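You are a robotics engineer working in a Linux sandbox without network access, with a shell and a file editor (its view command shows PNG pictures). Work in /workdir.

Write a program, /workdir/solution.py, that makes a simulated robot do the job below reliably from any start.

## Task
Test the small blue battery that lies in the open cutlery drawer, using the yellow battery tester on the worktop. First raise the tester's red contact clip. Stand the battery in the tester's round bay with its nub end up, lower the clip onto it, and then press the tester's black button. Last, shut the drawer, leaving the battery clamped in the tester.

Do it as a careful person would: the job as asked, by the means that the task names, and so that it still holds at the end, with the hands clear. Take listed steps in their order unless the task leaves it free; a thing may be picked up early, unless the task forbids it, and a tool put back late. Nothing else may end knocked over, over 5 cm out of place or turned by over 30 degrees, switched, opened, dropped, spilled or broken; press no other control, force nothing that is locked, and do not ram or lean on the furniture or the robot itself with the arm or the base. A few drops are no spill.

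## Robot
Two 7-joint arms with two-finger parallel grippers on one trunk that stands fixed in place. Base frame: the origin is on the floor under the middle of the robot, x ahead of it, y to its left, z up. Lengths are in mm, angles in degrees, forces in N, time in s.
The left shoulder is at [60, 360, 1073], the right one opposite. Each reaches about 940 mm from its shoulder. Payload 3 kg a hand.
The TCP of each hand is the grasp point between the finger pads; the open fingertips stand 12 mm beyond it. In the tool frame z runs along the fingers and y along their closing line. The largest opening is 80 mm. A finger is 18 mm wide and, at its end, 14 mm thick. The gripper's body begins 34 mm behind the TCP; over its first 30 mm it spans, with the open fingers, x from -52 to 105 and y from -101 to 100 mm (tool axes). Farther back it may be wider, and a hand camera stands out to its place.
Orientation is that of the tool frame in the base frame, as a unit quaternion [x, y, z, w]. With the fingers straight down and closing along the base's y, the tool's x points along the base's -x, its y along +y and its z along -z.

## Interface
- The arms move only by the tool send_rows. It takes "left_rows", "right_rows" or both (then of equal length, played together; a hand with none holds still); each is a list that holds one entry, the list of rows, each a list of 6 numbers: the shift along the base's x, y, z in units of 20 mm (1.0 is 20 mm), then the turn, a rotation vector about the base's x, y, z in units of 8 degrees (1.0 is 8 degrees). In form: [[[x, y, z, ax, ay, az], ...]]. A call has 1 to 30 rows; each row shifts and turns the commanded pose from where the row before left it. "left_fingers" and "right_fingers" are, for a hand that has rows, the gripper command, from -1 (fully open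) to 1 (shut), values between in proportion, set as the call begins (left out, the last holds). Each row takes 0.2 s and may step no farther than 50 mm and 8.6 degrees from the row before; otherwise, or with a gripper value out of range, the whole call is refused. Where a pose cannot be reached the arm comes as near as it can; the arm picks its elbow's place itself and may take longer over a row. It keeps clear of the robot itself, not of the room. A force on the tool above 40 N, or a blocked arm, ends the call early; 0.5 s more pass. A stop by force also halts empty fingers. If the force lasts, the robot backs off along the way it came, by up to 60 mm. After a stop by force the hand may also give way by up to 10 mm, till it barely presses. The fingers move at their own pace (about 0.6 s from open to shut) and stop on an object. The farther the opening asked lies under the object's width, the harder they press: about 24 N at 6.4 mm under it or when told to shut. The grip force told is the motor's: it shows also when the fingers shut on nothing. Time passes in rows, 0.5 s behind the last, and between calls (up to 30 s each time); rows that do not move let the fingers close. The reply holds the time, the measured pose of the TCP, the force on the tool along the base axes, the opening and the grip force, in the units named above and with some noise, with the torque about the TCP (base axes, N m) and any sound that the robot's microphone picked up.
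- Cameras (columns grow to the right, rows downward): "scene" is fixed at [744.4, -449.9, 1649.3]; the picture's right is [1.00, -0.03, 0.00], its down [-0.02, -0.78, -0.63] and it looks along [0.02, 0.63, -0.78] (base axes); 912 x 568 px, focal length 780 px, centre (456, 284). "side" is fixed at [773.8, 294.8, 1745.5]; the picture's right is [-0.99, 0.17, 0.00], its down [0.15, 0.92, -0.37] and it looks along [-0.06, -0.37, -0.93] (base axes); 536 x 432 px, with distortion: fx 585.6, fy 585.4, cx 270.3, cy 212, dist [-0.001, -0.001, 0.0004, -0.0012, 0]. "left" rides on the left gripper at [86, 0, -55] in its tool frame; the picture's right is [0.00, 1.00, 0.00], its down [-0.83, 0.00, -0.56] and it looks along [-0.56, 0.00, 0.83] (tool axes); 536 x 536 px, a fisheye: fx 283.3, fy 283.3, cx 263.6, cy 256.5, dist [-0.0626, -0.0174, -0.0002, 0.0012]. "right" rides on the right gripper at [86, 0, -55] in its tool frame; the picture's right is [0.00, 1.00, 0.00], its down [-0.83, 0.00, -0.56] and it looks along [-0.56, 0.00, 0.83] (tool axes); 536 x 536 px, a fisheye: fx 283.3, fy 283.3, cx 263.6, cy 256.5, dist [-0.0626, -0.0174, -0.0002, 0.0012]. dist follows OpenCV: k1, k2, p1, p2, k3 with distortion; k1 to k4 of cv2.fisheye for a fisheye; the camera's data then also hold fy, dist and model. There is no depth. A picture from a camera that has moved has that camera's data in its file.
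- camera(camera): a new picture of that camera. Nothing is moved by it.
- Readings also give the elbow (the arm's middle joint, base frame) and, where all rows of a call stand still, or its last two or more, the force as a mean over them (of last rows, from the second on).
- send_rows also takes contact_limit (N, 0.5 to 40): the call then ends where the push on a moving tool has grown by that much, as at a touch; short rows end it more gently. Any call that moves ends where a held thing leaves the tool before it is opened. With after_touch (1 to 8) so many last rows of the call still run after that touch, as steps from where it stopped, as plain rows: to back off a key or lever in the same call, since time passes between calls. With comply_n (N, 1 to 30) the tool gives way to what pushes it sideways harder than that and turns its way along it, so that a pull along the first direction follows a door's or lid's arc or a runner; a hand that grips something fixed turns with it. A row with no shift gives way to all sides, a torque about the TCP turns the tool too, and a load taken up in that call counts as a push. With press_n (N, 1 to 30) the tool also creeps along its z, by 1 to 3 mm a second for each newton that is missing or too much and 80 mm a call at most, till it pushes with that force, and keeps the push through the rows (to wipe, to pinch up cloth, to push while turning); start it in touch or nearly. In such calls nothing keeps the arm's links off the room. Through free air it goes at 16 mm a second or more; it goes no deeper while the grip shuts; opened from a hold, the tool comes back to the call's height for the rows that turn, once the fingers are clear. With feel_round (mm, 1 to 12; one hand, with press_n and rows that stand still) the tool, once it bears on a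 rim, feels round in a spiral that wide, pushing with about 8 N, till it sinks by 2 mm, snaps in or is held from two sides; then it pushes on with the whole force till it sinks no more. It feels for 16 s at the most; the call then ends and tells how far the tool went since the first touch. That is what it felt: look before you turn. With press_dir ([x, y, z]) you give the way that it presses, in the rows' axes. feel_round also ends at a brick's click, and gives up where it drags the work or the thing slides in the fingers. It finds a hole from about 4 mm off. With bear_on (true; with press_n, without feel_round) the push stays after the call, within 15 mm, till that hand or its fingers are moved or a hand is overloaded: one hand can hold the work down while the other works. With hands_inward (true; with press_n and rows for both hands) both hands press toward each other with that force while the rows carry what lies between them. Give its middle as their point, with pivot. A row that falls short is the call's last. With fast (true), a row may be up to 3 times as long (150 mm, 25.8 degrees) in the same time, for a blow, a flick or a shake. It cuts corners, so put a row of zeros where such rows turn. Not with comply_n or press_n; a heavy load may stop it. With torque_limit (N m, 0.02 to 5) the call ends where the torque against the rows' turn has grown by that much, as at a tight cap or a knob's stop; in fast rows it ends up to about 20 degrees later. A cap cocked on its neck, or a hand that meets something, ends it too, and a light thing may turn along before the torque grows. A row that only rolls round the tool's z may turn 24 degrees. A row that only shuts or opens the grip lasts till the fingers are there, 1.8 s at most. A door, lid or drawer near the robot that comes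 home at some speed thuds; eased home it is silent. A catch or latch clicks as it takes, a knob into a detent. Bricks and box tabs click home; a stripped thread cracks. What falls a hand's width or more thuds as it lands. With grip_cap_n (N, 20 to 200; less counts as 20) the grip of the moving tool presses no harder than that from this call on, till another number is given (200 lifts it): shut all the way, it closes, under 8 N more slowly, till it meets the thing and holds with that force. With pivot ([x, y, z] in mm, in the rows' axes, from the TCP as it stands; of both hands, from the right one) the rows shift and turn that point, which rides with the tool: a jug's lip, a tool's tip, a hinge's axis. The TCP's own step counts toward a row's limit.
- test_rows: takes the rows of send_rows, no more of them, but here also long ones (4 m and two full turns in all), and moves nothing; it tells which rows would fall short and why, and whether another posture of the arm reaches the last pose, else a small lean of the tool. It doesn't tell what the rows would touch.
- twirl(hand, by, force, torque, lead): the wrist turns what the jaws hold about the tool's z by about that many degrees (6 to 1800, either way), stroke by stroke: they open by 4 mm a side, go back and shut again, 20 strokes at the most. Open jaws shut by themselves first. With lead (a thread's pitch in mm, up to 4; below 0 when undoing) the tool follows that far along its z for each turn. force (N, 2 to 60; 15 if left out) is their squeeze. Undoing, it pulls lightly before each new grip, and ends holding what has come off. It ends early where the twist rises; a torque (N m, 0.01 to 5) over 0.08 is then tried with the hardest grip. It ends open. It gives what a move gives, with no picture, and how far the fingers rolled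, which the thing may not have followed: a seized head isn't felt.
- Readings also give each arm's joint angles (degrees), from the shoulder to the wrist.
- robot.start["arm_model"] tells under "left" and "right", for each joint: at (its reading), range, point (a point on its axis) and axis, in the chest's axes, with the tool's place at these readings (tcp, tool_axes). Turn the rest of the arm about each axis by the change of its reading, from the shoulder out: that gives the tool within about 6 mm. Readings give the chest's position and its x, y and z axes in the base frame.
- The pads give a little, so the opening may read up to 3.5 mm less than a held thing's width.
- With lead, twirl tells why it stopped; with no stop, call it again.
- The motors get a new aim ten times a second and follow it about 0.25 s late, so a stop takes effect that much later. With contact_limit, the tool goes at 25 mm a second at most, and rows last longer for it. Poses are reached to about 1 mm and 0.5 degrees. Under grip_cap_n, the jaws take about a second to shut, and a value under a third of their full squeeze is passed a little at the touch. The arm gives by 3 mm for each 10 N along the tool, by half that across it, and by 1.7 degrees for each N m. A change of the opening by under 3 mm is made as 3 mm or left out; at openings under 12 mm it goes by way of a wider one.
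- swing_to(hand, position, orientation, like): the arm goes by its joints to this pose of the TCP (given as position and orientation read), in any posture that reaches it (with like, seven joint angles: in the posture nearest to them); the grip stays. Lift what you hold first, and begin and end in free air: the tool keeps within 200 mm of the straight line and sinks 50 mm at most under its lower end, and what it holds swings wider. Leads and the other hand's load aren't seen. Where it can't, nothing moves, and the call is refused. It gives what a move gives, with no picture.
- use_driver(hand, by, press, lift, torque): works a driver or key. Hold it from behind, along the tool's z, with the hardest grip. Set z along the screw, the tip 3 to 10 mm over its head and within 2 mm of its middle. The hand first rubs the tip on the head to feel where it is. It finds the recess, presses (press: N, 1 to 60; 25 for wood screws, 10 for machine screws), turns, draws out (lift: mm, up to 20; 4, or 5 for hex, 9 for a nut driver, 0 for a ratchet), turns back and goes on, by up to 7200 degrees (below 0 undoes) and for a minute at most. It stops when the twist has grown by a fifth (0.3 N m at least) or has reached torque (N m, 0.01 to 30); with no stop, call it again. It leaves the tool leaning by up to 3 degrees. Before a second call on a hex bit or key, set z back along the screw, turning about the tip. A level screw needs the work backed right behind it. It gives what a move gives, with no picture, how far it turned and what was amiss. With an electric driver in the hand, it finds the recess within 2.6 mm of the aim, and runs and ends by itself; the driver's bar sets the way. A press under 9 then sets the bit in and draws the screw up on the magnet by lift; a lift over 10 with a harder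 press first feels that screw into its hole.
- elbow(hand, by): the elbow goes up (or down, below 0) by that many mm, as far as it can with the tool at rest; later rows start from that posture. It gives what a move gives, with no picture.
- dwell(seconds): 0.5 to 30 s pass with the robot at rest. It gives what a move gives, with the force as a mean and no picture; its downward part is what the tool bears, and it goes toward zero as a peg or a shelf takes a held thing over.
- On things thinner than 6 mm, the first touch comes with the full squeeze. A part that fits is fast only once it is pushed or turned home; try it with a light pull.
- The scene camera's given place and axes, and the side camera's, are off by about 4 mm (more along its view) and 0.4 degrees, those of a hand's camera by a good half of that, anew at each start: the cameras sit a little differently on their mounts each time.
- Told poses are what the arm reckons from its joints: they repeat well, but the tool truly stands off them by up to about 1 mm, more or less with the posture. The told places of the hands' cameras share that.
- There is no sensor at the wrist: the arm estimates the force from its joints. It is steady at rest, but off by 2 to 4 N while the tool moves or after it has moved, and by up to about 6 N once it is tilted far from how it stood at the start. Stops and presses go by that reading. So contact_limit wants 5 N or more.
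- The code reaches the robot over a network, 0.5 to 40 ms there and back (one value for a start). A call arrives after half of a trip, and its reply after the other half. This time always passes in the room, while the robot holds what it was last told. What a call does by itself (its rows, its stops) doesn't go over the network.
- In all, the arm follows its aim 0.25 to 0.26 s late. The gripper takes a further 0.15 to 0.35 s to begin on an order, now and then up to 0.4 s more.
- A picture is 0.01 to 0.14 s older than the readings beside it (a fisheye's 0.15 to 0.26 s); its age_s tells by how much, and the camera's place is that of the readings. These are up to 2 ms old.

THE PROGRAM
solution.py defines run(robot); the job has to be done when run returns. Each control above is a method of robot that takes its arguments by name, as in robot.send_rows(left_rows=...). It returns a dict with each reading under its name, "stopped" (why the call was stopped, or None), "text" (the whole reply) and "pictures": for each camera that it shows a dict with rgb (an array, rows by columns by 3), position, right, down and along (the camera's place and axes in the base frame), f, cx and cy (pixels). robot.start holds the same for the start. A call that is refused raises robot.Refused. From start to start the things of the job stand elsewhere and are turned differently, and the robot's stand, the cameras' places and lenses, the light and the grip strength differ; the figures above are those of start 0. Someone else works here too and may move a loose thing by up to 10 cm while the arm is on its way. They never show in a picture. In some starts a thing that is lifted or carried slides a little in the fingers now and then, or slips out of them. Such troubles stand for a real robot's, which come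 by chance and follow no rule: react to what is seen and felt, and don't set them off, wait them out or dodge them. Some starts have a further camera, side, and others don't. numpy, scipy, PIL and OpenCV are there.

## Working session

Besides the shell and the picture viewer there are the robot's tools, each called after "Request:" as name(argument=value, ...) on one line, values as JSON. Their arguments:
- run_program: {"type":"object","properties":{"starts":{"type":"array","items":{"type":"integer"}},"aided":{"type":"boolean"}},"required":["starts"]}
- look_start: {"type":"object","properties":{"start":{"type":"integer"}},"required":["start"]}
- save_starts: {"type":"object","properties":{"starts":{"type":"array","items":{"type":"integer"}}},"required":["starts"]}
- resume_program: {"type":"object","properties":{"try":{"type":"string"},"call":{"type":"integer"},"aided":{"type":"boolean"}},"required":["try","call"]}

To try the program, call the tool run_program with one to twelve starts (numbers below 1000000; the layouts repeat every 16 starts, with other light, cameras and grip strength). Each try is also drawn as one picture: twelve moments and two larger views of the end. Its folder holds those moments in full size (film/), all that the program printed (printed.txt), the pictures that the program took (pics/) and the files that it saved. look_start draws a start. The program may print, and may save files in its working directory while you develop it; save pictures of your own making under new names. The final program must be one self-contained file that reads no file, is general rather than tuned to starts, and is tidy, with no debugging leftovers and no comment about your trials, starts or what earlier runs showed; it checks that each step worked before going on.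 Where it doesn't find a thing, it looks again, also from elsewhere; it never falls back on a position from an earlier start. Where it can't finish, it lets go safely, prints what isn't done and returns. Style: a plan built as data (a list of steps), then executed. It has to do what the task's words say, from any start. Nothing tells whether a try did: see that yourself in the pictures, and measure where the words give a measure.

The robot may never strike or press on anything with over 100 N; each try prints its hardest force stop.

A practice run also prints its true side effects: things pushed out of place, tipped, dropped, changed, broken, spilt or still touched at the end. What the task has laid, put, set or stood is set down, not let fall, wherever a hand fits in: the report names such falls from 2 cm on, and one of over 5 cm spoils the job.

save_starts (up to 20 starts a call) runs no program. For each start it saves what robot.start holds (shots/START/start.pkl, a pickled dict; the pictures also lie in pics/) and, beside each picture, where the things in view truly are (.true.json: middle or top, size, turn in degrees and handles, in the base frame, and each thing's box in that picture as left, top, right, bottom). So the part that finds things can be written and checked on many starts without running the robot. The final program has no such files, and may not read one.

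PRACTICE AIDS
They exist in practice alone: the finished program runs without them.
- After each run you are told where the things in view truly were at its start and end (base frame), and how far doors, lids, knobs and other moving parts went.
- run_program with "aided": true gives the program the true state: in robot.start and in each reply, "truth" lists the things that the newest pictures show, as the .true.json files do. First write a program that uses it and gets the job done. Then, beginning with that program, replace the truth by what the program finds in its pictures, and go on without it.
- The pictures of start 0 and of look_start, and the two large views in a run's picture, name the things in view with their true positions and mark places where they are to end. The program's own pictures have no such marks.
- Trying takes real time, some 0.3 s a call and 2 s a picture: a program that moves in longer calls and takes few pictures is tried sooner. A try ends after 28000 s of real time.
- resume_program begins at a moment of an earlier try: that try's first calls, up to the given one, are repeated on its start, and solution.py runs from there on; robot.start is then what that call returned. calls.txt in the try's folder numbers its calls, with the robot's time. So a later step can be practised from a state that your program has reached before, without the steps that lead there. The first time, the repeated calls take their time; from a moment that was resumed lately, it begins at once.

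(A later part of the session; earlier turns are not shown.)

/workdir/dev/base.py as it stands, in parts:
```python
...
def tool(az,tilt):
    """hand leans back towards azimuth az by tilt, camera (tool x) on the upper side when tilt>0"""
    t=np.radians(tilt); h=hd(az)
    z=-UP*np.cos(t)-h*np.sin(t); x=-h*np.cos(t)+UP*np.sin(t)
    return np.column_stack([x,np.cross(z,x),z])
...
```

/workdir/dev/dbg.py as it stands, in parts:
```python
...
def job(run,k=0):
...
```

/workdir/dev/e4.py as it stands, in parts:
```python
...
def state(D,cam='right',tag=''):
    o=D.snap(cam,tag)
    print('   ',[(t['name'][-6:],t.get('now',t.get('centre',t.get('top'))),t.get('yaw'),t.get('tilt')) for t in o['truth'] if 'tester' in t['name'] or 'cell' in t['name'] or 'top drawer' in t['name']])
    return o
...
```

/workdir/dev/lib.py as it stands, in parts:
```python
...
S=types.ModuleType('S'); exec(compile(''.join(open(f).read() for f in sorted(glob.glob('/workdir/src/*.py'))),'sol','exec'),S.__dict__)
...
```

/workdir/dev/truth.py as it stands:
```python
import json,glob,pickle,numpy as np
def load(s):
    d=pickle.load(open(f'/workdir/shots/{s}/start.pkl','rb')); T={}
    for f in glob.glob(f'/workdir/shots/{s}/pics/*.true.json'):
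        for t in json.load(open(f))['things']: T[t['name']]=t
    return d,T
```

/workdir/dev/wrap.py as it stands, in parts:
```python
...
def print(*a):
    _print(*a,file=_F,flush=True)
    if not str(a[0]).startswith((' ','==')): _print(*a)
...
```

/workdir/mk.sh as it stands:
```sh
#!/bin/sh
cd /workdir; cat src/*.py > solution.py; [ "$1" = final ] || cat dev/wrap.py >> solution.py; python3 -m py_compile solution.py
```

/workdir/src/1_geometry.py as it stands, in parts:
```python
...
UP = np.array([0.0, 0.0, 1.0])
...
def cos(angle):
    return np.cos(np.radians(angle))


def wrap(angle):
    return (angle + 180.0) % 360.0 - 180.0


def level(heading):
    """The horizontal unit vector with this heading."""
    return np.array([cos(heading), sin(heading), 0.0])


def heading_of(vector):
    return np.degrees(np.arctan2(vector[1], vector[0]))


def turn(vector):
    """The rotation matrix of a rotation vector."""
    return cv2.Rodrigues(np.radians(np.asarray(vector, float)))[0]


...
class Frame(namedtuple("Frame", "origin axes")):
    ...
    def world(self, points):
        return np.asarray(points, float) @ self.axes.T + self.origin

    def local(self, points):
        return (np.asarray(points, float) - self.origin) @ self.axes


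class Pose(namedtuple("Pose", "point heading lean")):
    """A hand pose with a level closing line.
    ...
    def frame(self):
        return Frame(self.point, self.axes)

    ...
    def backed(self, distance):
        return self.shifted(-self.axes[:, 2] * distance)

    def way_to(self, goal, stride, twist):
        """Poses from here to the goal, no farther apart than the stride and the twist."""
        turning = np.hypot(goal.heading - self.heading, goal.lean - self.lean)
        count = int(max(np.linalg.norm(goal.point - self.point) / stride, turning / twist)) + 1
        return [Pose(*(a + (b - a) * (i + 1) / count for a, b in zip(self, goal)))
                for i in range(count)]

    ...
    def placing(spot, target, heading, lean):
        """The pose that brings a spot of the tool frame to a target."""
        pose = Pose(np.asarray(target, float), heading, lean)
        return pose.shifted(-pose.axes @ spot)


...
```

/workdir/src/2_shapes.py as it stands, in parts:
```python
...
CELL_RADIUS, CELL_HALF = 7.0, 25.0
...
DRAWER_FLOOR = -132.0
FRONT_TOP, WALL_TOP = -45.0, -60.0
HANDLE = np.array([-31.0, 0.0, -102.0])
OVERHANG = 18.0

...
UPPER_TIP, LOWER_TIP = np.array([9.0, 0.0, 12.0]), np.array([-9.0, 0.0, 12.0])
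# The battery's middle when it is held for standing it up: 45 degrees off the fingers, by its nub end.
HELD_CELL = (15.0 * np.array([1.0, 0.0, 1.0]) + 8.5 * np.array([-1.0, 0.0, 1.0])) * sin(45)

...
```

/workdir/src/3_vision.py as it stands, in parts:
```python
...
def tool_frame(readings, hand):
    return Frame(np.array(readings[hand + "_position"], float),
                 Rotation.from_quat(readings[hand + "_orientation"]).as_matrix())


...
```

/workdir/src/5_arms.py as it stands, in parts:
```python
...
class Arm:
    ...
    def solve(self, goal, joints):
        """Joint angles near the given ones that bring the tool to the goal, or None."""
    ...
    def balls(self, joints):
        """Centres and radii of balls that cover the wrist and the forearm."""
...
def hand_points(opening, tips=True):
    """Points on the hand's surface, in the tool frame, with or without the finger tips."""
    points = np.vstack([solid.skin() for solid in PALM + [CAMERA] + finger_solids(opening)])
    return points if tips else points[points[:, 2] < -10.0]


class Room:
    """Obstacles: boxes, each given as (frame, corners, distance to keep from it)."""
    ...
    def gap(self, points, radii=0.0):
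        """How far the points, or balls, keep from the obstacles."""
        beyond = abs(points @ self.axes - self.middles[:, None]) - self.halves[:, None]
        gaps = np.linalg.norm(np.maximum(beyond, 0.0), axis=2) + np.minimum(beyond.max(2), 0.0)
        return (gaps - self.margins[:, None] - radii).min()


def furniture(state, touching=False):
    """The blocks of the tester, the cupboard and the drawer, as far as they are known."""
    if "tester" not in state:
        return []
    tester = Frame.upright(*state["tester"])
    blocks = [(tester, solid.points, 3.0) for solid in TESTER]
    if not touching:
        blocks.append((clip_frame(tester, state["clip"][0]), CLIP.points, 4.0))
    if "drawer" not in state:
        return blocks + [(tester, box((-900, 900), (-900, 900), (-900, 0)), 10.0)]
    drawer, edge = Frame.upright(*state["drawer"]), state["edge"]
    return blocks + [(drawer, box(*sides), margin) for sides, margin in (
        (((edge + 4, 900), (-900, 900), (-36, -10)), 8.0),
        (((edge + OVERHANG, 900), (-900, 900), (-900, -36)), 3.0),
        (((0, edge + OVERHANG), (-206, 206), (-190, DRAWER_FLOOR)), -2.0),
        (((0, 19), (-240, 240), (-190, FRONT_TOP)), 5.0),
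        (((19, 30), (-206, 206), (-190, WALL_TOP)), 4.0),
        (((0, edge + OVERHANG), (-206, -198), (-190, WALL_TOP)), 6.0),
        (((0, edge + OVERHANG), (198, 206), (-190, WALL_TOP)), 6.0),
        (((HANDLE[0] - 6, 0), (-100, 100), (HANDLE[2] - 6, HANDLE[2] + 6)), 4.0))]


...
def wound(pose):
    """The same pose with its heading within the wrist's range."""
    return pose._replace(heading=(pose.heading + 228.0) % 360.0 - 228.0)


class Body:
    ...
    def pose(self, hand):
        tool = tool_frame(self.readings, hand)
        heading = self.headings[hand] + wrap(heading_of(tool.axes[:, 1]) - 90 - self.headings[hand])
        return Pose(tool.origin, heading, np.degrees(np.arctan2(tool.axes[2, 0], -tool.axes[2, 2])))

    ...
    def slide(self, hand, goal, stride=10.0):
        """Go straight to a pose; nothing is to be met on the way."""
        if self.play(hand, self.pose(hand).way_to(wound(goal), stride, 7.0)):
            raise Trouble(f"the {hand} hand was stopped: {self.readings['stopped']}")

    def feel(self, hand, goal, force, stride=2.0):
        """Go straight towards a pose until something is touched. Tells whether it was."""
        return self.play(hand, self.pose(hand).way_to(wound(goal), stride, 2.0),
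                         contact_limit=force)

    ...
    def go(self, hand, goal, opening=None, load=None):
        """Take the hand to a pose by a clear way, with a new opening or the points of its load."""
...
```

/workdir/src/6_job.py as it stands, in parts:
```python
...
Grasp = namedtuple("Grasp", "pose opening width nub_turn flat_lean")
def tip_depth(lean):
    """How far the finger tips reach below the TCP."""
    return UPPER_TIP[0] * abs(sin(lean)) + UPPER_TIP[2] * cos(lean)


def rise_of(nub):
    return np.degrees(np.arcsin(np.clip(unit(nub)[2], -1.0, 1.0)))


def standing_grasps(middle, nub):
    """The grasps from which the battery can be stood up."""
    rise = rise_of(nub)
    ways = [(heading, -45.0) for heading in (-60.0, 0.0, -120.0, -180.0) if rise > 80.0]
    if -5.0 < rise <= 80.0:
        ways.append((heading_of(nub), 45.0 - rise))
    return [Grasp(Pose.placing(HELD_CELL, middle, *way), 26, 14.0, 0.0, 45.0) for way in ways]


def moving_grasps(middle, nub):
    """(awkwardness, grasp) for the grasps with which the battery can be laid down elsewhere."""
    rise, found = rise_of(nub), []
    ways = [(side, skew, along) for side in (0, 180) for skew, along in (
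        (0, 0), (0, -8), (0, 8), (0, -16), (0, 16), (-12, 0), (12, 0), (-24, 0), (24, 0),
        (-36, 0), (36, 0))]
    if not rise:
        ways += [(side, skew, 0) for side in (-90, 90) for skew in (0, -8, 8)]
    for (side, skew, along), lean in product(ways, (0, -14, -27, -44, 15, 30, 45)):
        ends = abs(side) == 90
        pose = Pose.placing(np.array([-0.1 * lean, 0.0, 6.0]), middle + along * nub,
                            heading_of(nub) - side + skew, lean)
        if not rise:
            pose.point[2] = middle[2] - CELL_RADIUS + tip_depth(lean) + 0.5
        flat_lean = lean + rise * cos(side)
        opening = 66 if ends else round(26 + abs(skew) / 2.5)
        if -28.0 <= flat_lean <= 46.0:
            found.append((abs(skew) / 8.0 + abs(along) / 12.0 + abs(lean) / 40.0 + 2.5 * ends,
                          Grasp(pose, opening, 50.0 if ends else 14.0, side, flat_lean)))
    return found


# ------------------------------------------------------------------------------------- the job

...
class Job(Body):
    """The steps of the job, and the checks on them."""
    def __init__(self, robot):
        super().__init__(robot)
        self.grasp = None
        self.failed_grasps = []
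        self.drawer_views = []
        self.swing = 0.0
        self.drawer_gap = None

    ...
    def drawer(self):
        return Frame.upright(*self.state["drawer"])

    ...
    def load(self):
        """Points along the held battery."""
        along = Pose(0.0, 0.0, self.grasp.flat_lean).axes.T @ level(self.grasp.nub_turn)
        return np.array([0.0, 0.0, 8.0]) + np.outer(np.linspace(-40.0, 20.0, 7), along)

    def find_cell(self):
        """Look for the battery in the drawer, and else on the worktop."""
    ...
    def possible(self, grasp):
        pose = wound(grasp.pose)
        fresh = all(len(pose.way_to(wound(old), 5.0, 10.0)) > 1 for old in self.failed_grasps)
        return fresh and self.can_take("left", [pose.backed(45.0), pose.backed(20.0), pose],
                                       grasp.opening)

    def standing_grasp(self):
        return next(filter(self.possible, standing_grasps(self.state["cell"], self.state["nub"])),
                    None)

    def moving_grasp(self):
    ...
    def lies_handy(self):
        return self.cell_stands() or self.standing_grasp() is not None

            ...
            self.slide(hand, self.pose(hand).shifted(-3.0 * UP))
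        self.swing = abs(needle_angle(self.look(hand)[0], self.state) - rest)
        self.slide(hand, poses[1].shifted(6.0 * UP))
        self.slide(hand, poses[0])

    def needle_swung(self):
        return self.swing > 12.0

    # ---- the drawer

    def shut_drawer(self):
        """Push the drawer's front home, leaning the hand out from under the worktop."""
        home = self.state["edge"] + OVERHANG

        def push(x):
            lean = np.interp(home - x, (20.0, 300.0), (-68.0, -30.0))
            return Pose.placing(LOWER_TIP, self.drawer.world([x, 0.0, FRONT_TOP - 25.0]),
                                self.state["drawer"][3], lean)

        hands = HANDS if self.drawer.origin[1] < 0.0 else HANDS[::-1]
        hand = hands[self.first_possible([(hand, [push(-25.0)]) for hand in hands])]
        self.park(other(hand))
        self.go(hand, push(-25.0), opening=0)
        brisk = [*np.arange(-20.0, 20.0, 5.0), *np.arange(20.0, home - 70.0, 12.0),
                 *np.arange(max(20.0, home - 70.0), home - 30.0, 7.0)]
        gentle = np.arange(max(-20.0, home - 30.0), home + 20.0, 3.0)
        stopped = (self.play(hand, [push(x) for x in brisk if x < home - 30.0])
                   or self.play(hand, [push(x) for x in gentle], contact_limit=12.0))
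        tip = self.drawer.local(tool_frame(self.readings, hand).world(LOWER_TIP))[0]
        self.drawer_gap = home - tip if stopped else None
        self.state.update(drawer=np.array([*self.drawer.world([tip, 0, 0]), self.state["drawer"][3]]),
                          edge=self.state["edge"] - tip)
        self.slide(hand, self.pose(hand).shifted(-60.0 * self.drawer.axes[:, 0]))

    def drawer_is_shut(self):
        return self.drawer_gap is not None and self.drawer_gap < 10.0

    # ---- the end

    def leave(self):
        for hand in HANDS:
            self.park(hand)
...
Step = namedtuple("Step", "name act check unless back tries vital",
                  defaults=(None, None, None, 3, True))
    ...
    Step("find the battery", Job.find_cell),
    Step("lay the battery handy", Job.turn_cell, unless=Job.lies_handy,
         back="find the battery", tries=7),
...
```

```bash
cd /workdir/dev && cat >> dbg.py <<'E'
def whynot(J,hand,poses,opening,touching=False):
    room=S.Room(S.furniture(J.state,touching)); poses=[S.wound(p) for p in poses]; pts=S.hand_points(opening,not touching)
    print('gaps',[round(room.gap(p.frame.world(pts)),1) for p in poses],end=' ')
    arm=J.arms[hand]; j=arm.at
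    for p in S.Pose(arm.tool.origin,0.,0.).way_to(poses[0],120.,25.):
        s=arm.solve(p.frame,j); j=j if s is None else s
    for p in poses:
        j2=arm.solve(p.frame,j)
        if j2 is None: print('ik fail',j.round()); return
        j=j2; c,r=arm.balls(j); g=[round(room.gap(c[i:i+1],r[i])) for i in range(len(r))]
        print('ball',min(g),int(np.argmin(g)),end=' ')
    print(j.round())
E
cat > g3.py <<'E'
from dbg import *
J,f,L=job('011_start12')
print(J.state['cell'],J.state['drawer'],J.state['edge'])
for h in (60,70,77,85,95,105,115,-70,-80,-90,-100,-110):
    g=S.standing_grasps(J.state['cell'],S.level(h))[0]
    print(h,end=' '); whynot(J,'left',[g.pose.backed(45),g.pose.backed(20),g.pose],26)
E
python3 g3.py; nproc
```

```text
[526.04 -74.65 784.3 ] [377.26 -44.31 909.3    0.  ] 280.0
60 gaps [np.float64(-19.0), np.float64(-10.2), np.float64(0.8)] ball -26 12 ball -24 12 ball -18 12 [ 14.  44.  21. 105.  47.  44.  52.]
70 gaps [np.float64(-12.7), np.float64(-3.6), np.float64(2.7)] ball -7 12 ball -9 12 ball -5 12 [ 13.  42.  24. 110.  56.  35.  52.]
77 gaps [np.float64(-0.8), np.float64(5.0), np.float64(2.7)] ball 5 12 ball 3 12 ball 6 12 [ 12.  41.  26. 112.  63.  29.  51.]
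85 gaps [np.float64(15.1), np.float64(16.8), np.float64(2.7)] ball 21 12 ball 19 12 ball 20 12 [ 11.  41.  29. 114.  72.  23.  48.]
95 gaps [np.float64(5.4), np.float64(5.4), np.float64(2.7)] ball 40 13 ball 29 13 ball 23 13 [  9.  42.  33. 114.  87.  14.  41.]
105 gaps [np.float64(-6.8), np.float64(-7.6), np.float64(-6.6)] ball 28 13 ball 15 13 ball 8 13 [  7.  44.  38. 111. 112.   6.  23.]
115 gaps [np.float64(-11.4), np.float64(-11.6), np.float64(-9.4)] ball 21 13 ball 6 13 ball -3 13 [ 18.  40.  26. 109. 137.   9.  12.]
-70 gaps [np.float64(-12.7), np.float64(-3.6), np.float64(2.7)] ik fail [ 33.  51.  18.  65. -19. 102.  -5.]
-80 gaps [np.float64(4.9), np.float64(9.4), np.float64(2.7)] ik fail [ 34.  49.  19.  68. -22. 100. -10.]
-90 gaps [np.float64(13.8), np.float64(13.8), np.float64(2.7)] ball 16 8 ball 12 8 ball 14 9 [ 43.  66.  16.  58. -39.  98. -26.]
-100 gaps [np.float64(-2.0), np.float64(-1.8), np.float64(-2.0)] ball 16 8 ball 13 8 ball 15 9 [ 42.  61.  17.  68. -44.  92. -30.]
-110 gaps [np.float64(-9.2), np.float64(-9.4), np.float64(-9.2)] ball 20 8 ball 9 12 ball 2 12 [ 42.  56.  17.  77. -49.  85. -33.]
2
```

```bash
cd /workdir && python3 - <<'E'
p='src/6_job.py'; s=open(p).read()
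old=s[s.index("def standing_grasps"):s.index("# ------------------------------------------------------------------------------------- the job")]
new='''def standing_grasps(middle, nub):
    """The grasps from which the battery can be stood up; closing straightens a small skew."""
    rise, ways = rise_of(nub), []
    if rise > 80.0:
        ways = [(middle, heading, -45.0) for heading in (-60.0, 0.0, -120.0, -180.0)]
    elif rise > -5.0:
        ways = [(middle + HELD_AT * (nub - turn(UP * skew) @ nub), heading_of(nub) + skew, 45.0 - rise)
                for skew in (0, -6, 6, -12, 12)]
    return [Grasp(Pose.placing(HELD_CELL, *way), 26, 14.0, 0.0, 45.0) for way in ways]


def moving_grasps(middle, nub):
    """(awkwardness, grasp) for the grasps with which the battery can be laid down elsewhere."""
    rise, found = rise_of(nub), []
    ways = list(product((0, 180), (0, -12, 12, -24, 24, -36, 36), (0, -8, 8, -16, 16)))
    if not rise:
        ways += product((-90, 90), (0, -8, 8), (0,))
    for (side, skew, along), lean in product(ways, (0, -14, -27, -44, 15, 30, 45)):
        ends = abs(side) == 90
        pose = Pose.placing(np.array([-0.1 * lean, 0.0, 6.0]), middle + along * nub,
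                            heading_of(nub) - side + skew, lean)
        if not rise:
            pose.point[2] = middle[2] - CELL_RADIUS + tip_depth(lean) + 0.5
        flat_lean = lean + rise * cos(side)
        grasp = (Grasp(pose, 66, 50.0, side - skew, flat_lean) if ends else
                 Grasp(pose, round(26 + abs(skew) / 2.5), 14.0, side, flat_lean))
        if -28.0 <= flat_lean <= 46.0 and abs(skew) * abs(along) < 400:
            found.append((abs(skew) / 8.0 + abs(along) / 12.0 + abs(lean) / 40.0 + 2.5 * ends, grasp))
    return found


'''
s=s.replace(old,new)
s=s.replace('''        self.swing = 0.0
''','''        self.drawer_pulled = False
        self.swing = 0.0
''')
s=s.replace('''    # ---- the drawer

''','''    # ---- the drawer

    def drawer_moved(self, distance):
        self.state.update(edge=self.state["edge"] - distance, drawer=np.array(
            [*self.drawer.world([distance, 0.0, 0.0]), self.state["drawer"][3]]))
        self.drawer_views = []

    def cell_in_reach(self):
        return self.drawer_pulled or self.lies_handy() or self.moving_grasp() is not None

    def pull_drawer(self):
        """Ease the drawer out to its stop, with the shut fingers behind its front."""
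        def hook(x, z=WALL_TOP - 14.0):
            return Pose.placing(UPPER_TIP, self.drawer.world([x, 0.0, z]), self.state["drawer"][3], 0.0)

        self.go("left", hook(FRONT_DEPTH + 15.0, FRONT_TOP + 15.0), opening=0)
        self.slide("left", hook(FRONT_DEPTH + 15.0))
        self.feel("left", hook(FRONT_DEPTH - 100.0), 13.0, stride=3.0)
        tip = self.drawer.local(tool_frame(self.readings, "left").world(UPPER_TIP))[0]
        self.drawer_moved(min(0.0, tip - FRONT_DEPTH))
        self.drawer_pulled = True
        self.slide("left", hook(FRONT_DEPTH + 15.0))
        self.slide("left", hook(FRONT_DEPTH + 15.0, FRONT_TOP + 40.0))
        self.find_cell()

''')
s=s.replace('''        self.state.update(drawer=np.array([*self.drawer.world([tip, 0, 0]), self.state["drawer"][3]]),
                          edge=self.state["edge"] - tip)
''','''        self.drawer_moved(tip)
''')
s=s.replace("(20.0, 300.0), (-68.0, -30.0))","(20.0, 300.0, 380.0), (-68.0, -30.0, -15.0))")
s=s.replace('''    Step("lay the battery handy"''','''    Step("bring the battery out from under the worktop", Job.pull_drawer, unless=Job.cell_in_reach,
         back="find the battery"),
    Step("lay the battery handy"''')
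open(p,'w').write(s)
p='src/2_shapes.py'; s=open(p).read()
s=s.replace("FRONT_TOP, WALL_TOP = -45.0, -60.0\n","FRONT_TOP, WALL_TOP = -45.0, -60.0\nFRONT_DEPTH = 30.0\n")
s=s.replace("""HELD_CELL = (15.0 * np.array""","""HELD_AT = 15.0
HELD_CELL = (HELD_AT * np.array""")
open(p,'w').write(s)
p='src/5_arms.py'; s=open(p).read()
s=s.replace("(((19, 30), (-206","(((19, FRONT_DEPTH), (-206")
open(p,'w').write(s)
E
./mk.sh; cat > dev/cov.py <<'E'
from lib import *
from truth import load
import multiprocessing as mp,time
def one(a):
    s,rel,h=a
    d,T=load(s)
    class Rb: start=d
    J=S.Job(Rb); c=T['galley top drawer']['centre']; b=T['battery tester bay']['top']
    J.state.update(tester=np.array([b[0],b[1],910,30.]),clip=np.array([101.]))
    out=[]
    for pull in (0,77):
        J.state.update(drawer=np.array([c[0]-200.-pull,c[1],910,0]),edge=280.+pull,cell=np.array([c[0]+rel[0]-pull,c[1]+rel[1],785.]),nub=S.level(h))
        J.drawer_views=[None]; S.clutter=lambda *a:0.0
        if J.standing_grasp(): return a,pull,'stand'
        g=J.moving_grasp()
        if g: return a,pull,f'move o{g.opening} l{g.pose.lean} nt{g.nub_turn}'
    return a,-1,'NONE'
if __name__=='__main__':
    rng=np.random.default_rng(int(sys.argv[1])); A=[]
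    for k in range(int(sys.argv[2])):
        s=k%16; d,T=load(s); rel0=(np.array(T['alkaline cell']['centre'])-T['galley top drawer']['centre'])[:2]
        while 1:
            h=rng.uniform(-180,180); rel=rel0+rng.uniform(40,100)*S.level(rng.uniform(0,360))[:2]
            e=25*abs(S.level(h)[:2])+7*abs(S.level(h+90)[:2])
            if rel[0]-e[0]>-170 and abs(rel[1])+e[1]<198: break
        A.append((s,rel.round(),round(h)))
    t=time.time(); R=mp.Pool(2).map(one,A); print(time.time()-t)
    from collections import Counter
    print(Counter((p,r.split()[0]) for a,p,r in R))
    for a,p,r in R:
        if p: print(a,p,r)
E
cd dev; OMP_NUM_THREADS=1 timeout 550 python3 cov.py 0 160
```

```text
56.71596121788025
Counter({(0, 'move'): 91, (0, 'stand'): 30, (77, 'move'): 18, (-1, 'NONE'): 11, (77, 'stand'): 10})
(0, array([ 97., 101.]), 49) 77 move o26 l45 nt180
(4, array([-126.,  -98.]), 129) -1 NONE
(6, array([69., 60.]), -72) 77 move o66 l0 nt-90
(10, array([149.,  77.]), -5) 77 move o26 l-27 nt0
(14, array([  80., -148.]), -150) -1 NONE
(15, array([140.,  52.]), -94) -1 NONE
(6, array([82., 46.]), -27) 77 move o26 l-14 nt0
(10, array([162., 124.]), 154) -1 NONE
(11, array([100.,  32.]), 131) 77 stand
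(12, array([130., -60.]), -126) 77 move o40 l-27 nt180
(14, array([49., 35.]), 109) 77 stand
(15, array([114.,  -9.]), 14) 77 move o26 l-27 nt0
(2, array([ 48., -86.]), 93) 77 stand
(10, array([155., 140.]), -34) -1 NONE
(12, array([109.,  32.]), -176) 77 stand
(14, array([ 90., -96.]), 160) 77 stand
(4, array([-122., -152.]), 165) -1 NONE
(12, array([81., 79.]), -112) 77 stand
(14, array([  56., -130.]), -154) 77 move o66 l-27 nt-90
(15, array([112.,  43.]), -116) 77 move o66 l-27 nt-90
(2, array([50., 12.]), 96) 77 stand
(11, array([92., 96.]), 56) 77 move o26 l45 nt180
(14, array([  86., -143.]), 75) -1 NONE
(15, array([ 68., 106.]), -64) 77 move o31 l15 nt180
(2, array([43., 14.]), 88) 77 stand
(10, array([100.,  43.]), 156) 77 stand
(11, array([78., 77.]), 143) 77 move o26 l-14 nt180
(12, array([ 88., -63.]), 76) 77 move o66 l0 nt90
(0, array([ 27., 169.]), -134) 77 move o36 l45 nt0
(13, array([-146.,  -31.]), 116) -1 NONE
(14, array([103., -55.]), -88) 77 move o66 l-14 nt-90
(15, array([105.,  11.]), 29) 77 move o26 l-27 nt0
(1, array([-154.,   32.]), 81) -1 NONE
(15, array([120.,  74.]), 62) 77 move o66 l-27 nt82
(3, array([-128., -102.]), -98) -1 NONE
(10, array([102., 150.]), 38) -1 NONE
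(11, array([ 23., 145.]), 2) 77 move o66 l0 nt90
(12, array([80., 71.]), -153) 77 stand
(7, array([ 59., -49.]), 55) 77 move o26 l-14 nt0
```

```bash
cd /workdir/dev && cat > cov2.py <<'E'
from dbg import *
from truth import load
cases=[(4,(-126,-98),129),(14,(80,-148),-150),(15,(140,52),-94),(10,(162,124),154),(10,(155,140),-34),(4,(-122,-152),165),(14,(86,-143),75),(13,(-146,-31),116),(1,(-154,32),81),(3,(-128,-102),-98),(10,(102,150),38)]
for s,rel,h in cases:
    d,T=load(s)
    class Rb: start=d
    J=S.Job(Rb); c=T['galley top drawer']['centre']; b=T['battery tester bay']['top']
    J.state.update(tester=np.array([b[0],b[1],910,30.]),clip=np.array([101.]))
    for pull in (0,77):
        J.state.update(drawer=np.array([c[0]-200.-pull,c[1],910,0]),edge=280.+pull,cell=np.array([c[0]+rel[0]-pull,c[1]+rel[1],785.]),nub=S.level(h))
        J.drawer_views=[None]; S.clutter=lambda *a:0.0
        room=S.Room(S.furniture(J.state)); G=S.moving_grasps(J.state['cell'],J.state['nub'])
        gaps=[min(room.gap(p.frame.world(S.hand_points(g.opening))) for p in (g.pose,g.pose.backed(20),g.pose.backed(45))) for _,g in G]
        fit=[g for (_,g),x in zip(G,gaps) if x>=0]; ok=[g for g in fit if J.possible(g)]
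        k=int(np.argmax(gaps)); g=G[k][1]
        print(s,rel,h,pull,'fit',len(fit),'reach',len(ok),'best gap',round(gaps[k],1),(round(S.wrap(g.pose.heading)),g.pose.lean,g.opening),sorted({(round(S.wrap(g.pose.heading)),g.pose.lean,g.nub_turn) for g in (ok or fit)})[:6])
E
python3 cov2.py
```

```text
4 (-126, -98) 129 0 fit 0 reach 0 best gap -2.6 (31, 45, 66) []
4 (-126, -98) 129 77 fit 0 reach 0 best gap -2.6 (31, 45, 66) []
14 (80, -148) -150 0 fit 0 reach 0 best gap -10.0 (18, -27, 31) []
14 (80, -148) -150 77 fit 1 reach 1 best gap 2.5 (120, 45, 66) [(120, 45, 90)]
15 (140, 52) -94 0 fit 0 reach 0 best gap -59.8 (-4, -14, 66) []
15 (140, 52) -94 77 fit 0 reach 0 best gap -5.2 (-4, -27, 66) []
10 (162, 124) 154 0 fit 0 reach 0 best gap -64.9 (178, 0, 36) []
10 (162, 124) 154 77 fit 0 reach 0 best gap -10.4 (-2, -27, 36) []
10 (155, 140) -34 0 fit 0 reach 0 best gap -63.7 (-10, -14, 36) []
10 (155, 140) -34 77 fit 0 reach 0 best gap -9.9 (-10, -27, 36) []
4 (-122, -152) 165 0 fit 0 reach 0 best gap -7.5 (-3, 30, 31) []
4 (-122, -152) 165 77 fit 0 reach 0 best gap -7.5 (-3, 30, 31) []
14 (86, -143) 75 0 fit 0 reach 0 best gap -16.4 (173, 45, 66) []
14 (86, -143) 75 77 fit 0 reach 0 best gap -6.0 (111, 45, 40) []
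13 (-146, -31) 116 0 fit 0 reach 0 best gap -7.6 (18, 45, 66) []
13 (-146, -31) 116 77 fit 0 reach 0 best gap -7.6 (18, 45, 66) []
1 (-154, 32) 81 0 fit 0 reach 0 best gap -0.5 (-1, 15, 66) []
1 (-154, 32) 81 77 fit 0 reach 0 best gap -0.5 (-1, 15, 66) []
3 (-128, -102) -98 0 fit 0 reach 0 best gap -9.0 (0, 0, 66) []
3 (-128, -102) -98 77 fit 0 reach 0 best gap -9.0 (0, 0, 66) []
10 (102, 150) 38 0 fit 0 reach 0 best gap -16.4 (-166, 45, 36) []
10 (102, 150) 38 77 fit 0 reach 0 best gap -1.4 (-118, 45, 36) []
```

Request:
run_program(starts=[0,10,14,15], aided=true)

```text
start 0: the program ran to its end; ended at 206 s after 114 calls; force stops 0; side effects: none; picture: runs/012_start0/film.png
truly, at the start (base frame, mm): battery tester contact clip middle [874.0, 1.0, 993.0], turned to -0.0 degrees (shut 0.0, open 110.0); alkaline cell middle [721.0, 96.0, 785.0], turned -78.0 degrees; battery tester bay top [876.0, -2.0, 940.0], turned -150.0 degrees; battery tester button middle [856.0, 32.0, 939.0], slid to -0.0 (shut 0.0, open 2.0); galley top drawer middle [678.0, 9.0, 792.0], slid to 300.0 (shut 0.0, open 377.0); microwave power dial middle [901.0, 417.0, 1094.0], turned to 180.0 degrees (shut 0.0, open 180.0); microwave timer dial middle [901.0, 417.0, 1002.0], turned to 0.0 degrees (shut 0.0, open 300.0); fork middle [622.0, 182.0, 780.0], turned -92.0 degrees; fork middle [625.0, 142.0, 780.0], turned -91.0 degrees; dessert spoon middle [633.0, -161.0, 783.0], turned -89.0 degrees; fork middle [617.0, 101.0, 780.0], turned -91.0 degrees; dessert spoon middle [617.0, -107.0, 783.0], turned -89.0 degrees
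truly, at the end (base frame, mm): battery tester contact clip middle [873.0, 1.0, 994.0], turned to 2.3 degrees (shut 0.0, open 110.0); alkaline cell middle [876.0, -2.0, 965.0], turned -51.0 degrees; battery tester bay top [875.0, -2.0, 940.0], turned -150.0 degrees; battery tester button middle [856.0, 32.0, 939.0], slid to -0.0 (shut 0.0, open 2.0); galley top drawer middle [978.0, 9.0, 792.0], slid to -0.0 (shut 0.0, open 377.0); microwave power dial middle [901.0, 417.0, 1094.0], turned to 180.0 degrees (shut 0.0, open 180.0); microwave timer dial middle [901.0, 417.0, 1002.0], turned to 0.0 degrees (shut 0.0, open 300.0); mini oven door middle [289.0, -662.0, 1071.0], turned to -0.0 degrees (shut 0.0, open 88.0)
truly, parts that move: battery tester contact clip turns from 0 (shut) to 110 (open) degrees: -0 at the start, -0 to 102 on the way, 2.3 at the end; battery tester button slides from 0 (shut) to 2 (open) mm: -0 at the start, -0 to 2 on the way, -0 at the end; galley top drawer slides from 0 (shut) to 377 (open) mm: 300 at the start, -0 to 300 on the way, -0 at the end; microwave power dial turns from 0 (shut) to 180 (open) degrees: 180 at the start, 180 to 180 on the way, 180 at the end; microwave timer dial turns from 0 (shut) to 300 (open) degrees: 0 at the start, 0 to 0 on the way, 0 at the end; mini oven door turns from 0 (shut) to 88 (open) degrees: -0 at the start, -0 to -0 on the way, -0 at the end; battery tester needle turns from 0 (shut) to 96 (open) degrees: 0 at the start, 0 to 86.6 on the way, 0.3 at the end; galley second drawer slides from 0 (shut) to 377 (open) mm: 0 at the start, 0 to 0 on the way, 0 at the end
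Done.

start 10: the program ran to its end; ended at 221 s after 125 calls; force stops 0; side effects: none; picture: runs/012_start10/film.png
truly, at the start (base frame, mm): battery tester contact clip middle [853.0, 116.0, 993.0], turned to -0.0 degrees (shut 0.0, open 110.0); alkaline cell middle [792.0, 74.0, 785.0], turned -34.0 degrees; battery tester bay top [855.0, 113.0, 940.0], turned -150.0 degrees; battery tester button middle [835.0, 147.0, 939.0], slid to -0.0 (shut 0.0, open 2.0); galley top drawer middle [728.0, -41.0, 792.0], slid to 300.0 (shut 0.0, open 377.0); dessert spoon middle [667.0, -158.0, 783.0], turned -89.0 degrees; dessert spoon middle [683.0, -211.0, 783.0], turned -89.0 degrees
truly, at the end (base frame, mm): battery tester contact clip middle [853.0, 116.0, 994.0], turned to 2.2 degrees (shut 0.0, open 110.0); alkaline cell middle [855.0, 112.0, 965.0], turned -91.0 degrees; battery tester bay top [855.0, 113.0, 940.0], turned -150.0 degrees; battery tester button middle [835.0, 147.0, 939.0], slid to -0.0 (shut 0.0, open 2.0); galley top drawer middle [1028.0, -41.0, 792.0], slid to -0.0 (shut 0.0, open 377.0); microwave power dial middle [951.0, 367.0, 1094.0], turned to 180.0 degrees (shut 0.0, open 180.0); microwave timer dial middle [951.0, 367.0, 1002.0], turned to 0.0 degrees (shut 0.0, open 300.0); battery tester middle [880.0, 145.0, 948.0], turned -150.0 degrees; battery tester needle middle [906.0, 153.0, 940.0], turned to 0.3 degrees (shut 0.0, open 96.0); mini oven door middle [339.0, -712.0, 1071.0], turned to -0.0 degrees (shut 0.0, open 88.0)
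truly, parts that move: battery tester contact clip turns from 0 (shut) to 110 (open) degrees: -0 at the start, -0 to 102.4 on the way, 2.2 at the end; battery tester button slides from 0 (shut) to 2 (open) mm: -0 at the start, -0 to 2 on the way, -0 at the end; galley top drawer slides from 0 (shut) to 377 (open) mm: 300 at the start, -0 to 377.2 on the way, -0 at the end; mini oven door turns from 0 (shut) to 88 (open) degrees: -0 at the start, -0 to -0 on the way, -0 at the end; battery tester needle turns from 0 (shut) to 96 (open) degrees: 0 at the start, 0 to 86.8 on the way, 0.3 at the end; microwave timer dial turns from 0 (shut) to 300 (open) degrees: 0 at the start, 0 to 0 on the way, 0 at the end; microwave power dial turns from 0 (shut) to 180 (open) degrees: 180 at the start, 180 to 180 on the way, 180 at the end; microwave door turns from 0 (shut) to 100 (open) degrees: 0 at the start, 0 to 0 on the way, 0 at the end
Done.

start 14: the program ran to its end; ended at 232 s after 129 calls; force stops 0; side effects: none; picture: runs/012_start14/film.png
truly, at the start (base frame, mm): battery tester contact clip middle [703.0, 11.0, 993.0], turned to -0.0 degrees (shut 0.0, open 110.0); alkaline cell middle [637.0, -1.0, 785.0], turned -5.0 degrees; battery tester bay top [705.0, 8.0, 940.0], turned -150.0 degrees; battery tester button middle [685.0, 42.0, 939.0], slid to -0.0 (shut 0.0, open 2.0); galley top drawer middle [578.0, 59.0, 792.0], slid to 300.0 (shut 0.0, open 377.0); microwave power dial middle [801.0, 467.0, 1094.0], turned to 180.0 degrees (shut 0.0, open 180.0); microwave timer dial middle [801.0, 467.0, 1002.0], turned to 0.0 degrees (shut 0.0, open 300.0); battery tester middle [730.0, 40.0, 948.0], turned -150.0 degrees;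 bread bin lid middle [1018.0, -345.0, 992.0], turned to -0.0 degrees (shut 0.0, open 105.0); fork middle [522.0, 232.0, 780.0], turned -92.0 degrees; dessert spoon middle [533.0, -111.0, 783.0], turned -89.0 degrees; fork middle [525.0, 192.0, 780.0], turned -91.0 degrees; fork middle [517.0, 151.0, 780.0], turned -91.0 degrees
truly, at the end (base frame, mm): battery tester contact clip middle [703.0, 11.0, 994.0], turned to 2.2 degrees (shut 0.0, open 110.0); alkaline cell middle [705.0, 8.0, 965.0], turned -64.0 degrees; battery tester bay top [704.0, 8.0, 940.0], turned -150.0 degrees; battery tester button middle [685.0, 42.0, 939.0], slid to -0.0 (shut 0.0, open 2.0); galley top drawer middle [878.0, 59.0, 792.0], slid to -0.0 (shut 0.0, open 377.0); microwave power dial middle [801.0, 467.0, 1094.0], turned to 180.0 degrees (shut 0.0, open 180.0); microwave timer dial middle [801.0, 467.0, 1002.0], turned to 0.0 degrees (shut 0.0, open 300.0); battery tester needle middle [756.0, 48.0, 940.0], turned to 0.3 degrees (shut 0.0, open 96.0); battery tester middle [730.0, 40.0, 948.0], turned -150.0 degrees
truly, parts that move: battery tester contact clip turns from 0 (shut) to 110 (open) degrees: -0 at the start, -0 to 100.1 on the way, 2.2 at the end; battery tester button slides from 0 (shut) to 2 (open) mm: -0 at the start, -0 to 2 on the way, -0 at the end; galley top drawer slides from 0 (shut) to 377 (open) mm: 300 at the start, -0 to 377.2 on the way, -0 at the end; microwave power dial turns from 0 (shut) to 180 (open) degrees: 180 at the start, 180 to 180 on the way, 180 at the end; microwave timer dial turns from 0 (shut) to 300 (open) degrees: 0 at the start, 0 to 0 on the way, 0 at the end; bread bin lid turns from 0 (shut) to 105 (open) degrees: -0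 at the start, -0 to -0 on the way, -0 at the end; galley second drawer slides from 0 (shut) to 377 (open) mm: 0 at the start, 0 to 0 on the way, 0 at the end; battery tester needle turns from 0 (shut) to 96 (open) degrees: 0 at the start, 0 to 86.8 on the way, 0.3 at the end
Could not lay the battery handy: there is no room to take the battery.
Could not lower the clip: there is no clear way for the left hand.
Could not lower the clip: there is no clear way for the left hand.
Could not lower the clip: there is no clear way for the left hand.
Could not press the button: the check afterwards failed.
Not done: lower the clip.

start 15: the program ran to its end; ended at 198 s after 116 calls; force stops 0; side effects: none; picture: runs/012_start15/film.png
truly, at the start (base frame, mm): battery tester contact clip middle [703.0, 17.0, 993.0], turned to -0.0 degrees (shut 0.0, open 110.0); alkaline cell middle [632.0, 78.0, 785.0], turned 179.0 degrees; battery tester bay top [705.0, 14.0, 940.0], turned -150.0 degrees; battery tester button middle [685.0, 48.0, 939.0], slid to -0.0 (shut 0.0, open 2.0); galley top drawer middle [578.0, 59.0, 792.0], slid to 300.0 (shut 0.0, open 377.0); microwave power dial middle [801.0, 467.0, 1094.0], turned to 180.0 degrees (shut 0.0, open 180.0); battery tester middle [730.0, 46.0, 948.0], turned -150.0 degrees; battery tester needle middle [756.0, 54.0, 940.0], turned to 0.0 degrees (shut 0.0, open 96.0); microwave timer dial middle [801.0, 467.0, 1002.0], turned to 0.0 degrees (shut 0.0, open 300.0); fork middle [522.0, 232.0, 780.0], turned -92.0 degrees; fork middle [525.0, 192.0, 780.0], turned -91.0 degrees; fork middle [517.0, 151.0, 780.0], turned -91.0 degrees
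truly, at the end (base frame, mm): battery tester contact clip middle [704.0, 17.0, 994.0], turned to 2.1 degrees (shut 0.0, open 110.0); alkaline cell middle [705.0, 14.0, 965.0], turned -68.0 degrees; battery tester bay top [705.0, 14.0, 940.0], turned -150.0 degrees; battery tester button middle [686.0, 48.0, 939.0], slid to -0.0 (shut 0.0, open 2.0); galley top drawer middle [878.0, 59.0, 792.0], slid to -0.0 (shut 0.0, open 377.0); microwave timer dial middle [801.0, 467.0, 1002.0], turned to 0.0 degrees (shut 0.0, open 300.0); battery tester needle middle [757.0, 54.0, 940.0], turned to 0.3 degrees (shut 0.0, open 96.0); battery tester middle [731.0, 46.0, 948.0], turned -150.0 degrees
truly, parts that move: battery tester contact clip turns from 0 (shut) to 110 (open) degrees: -0 at the start, -0 to 100 on the way, 2.1 at the end; battery tester button slides from 0 (shut) to 2 (open) mm: -0 at the start, -0 to 2 on the way, -0 at the end; galley top drawer slides from 0 (shut) to 377 (open) mm: 300 at the start, -0 to 300 on the way, -0 at the end; microwave power dial turns from 0 (shut) to 180 (open) degrees: 180 at the start, 180 to 180 on the way, 180 at the end; battery tester needle turns from 0 (shut) to 96 (open) degrees: 0 at the start, 0 to 86.8 on the way, 0.3 at the end; microwave timer dial turns from 0 (shut) to 300 (open) degrees: 0 at the start, 0 to 0 on the way, 0 at the end; galley second drawer slides from 0 (shut) to 377 (open) mm: 0 at the start, 0 to 0 on the way, 0 at the end; galley third drawer slides from 0 (shut) to 377 (open) mm: 0 at the start, 0 to 0 on the way, 0 at the end
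Done.
```

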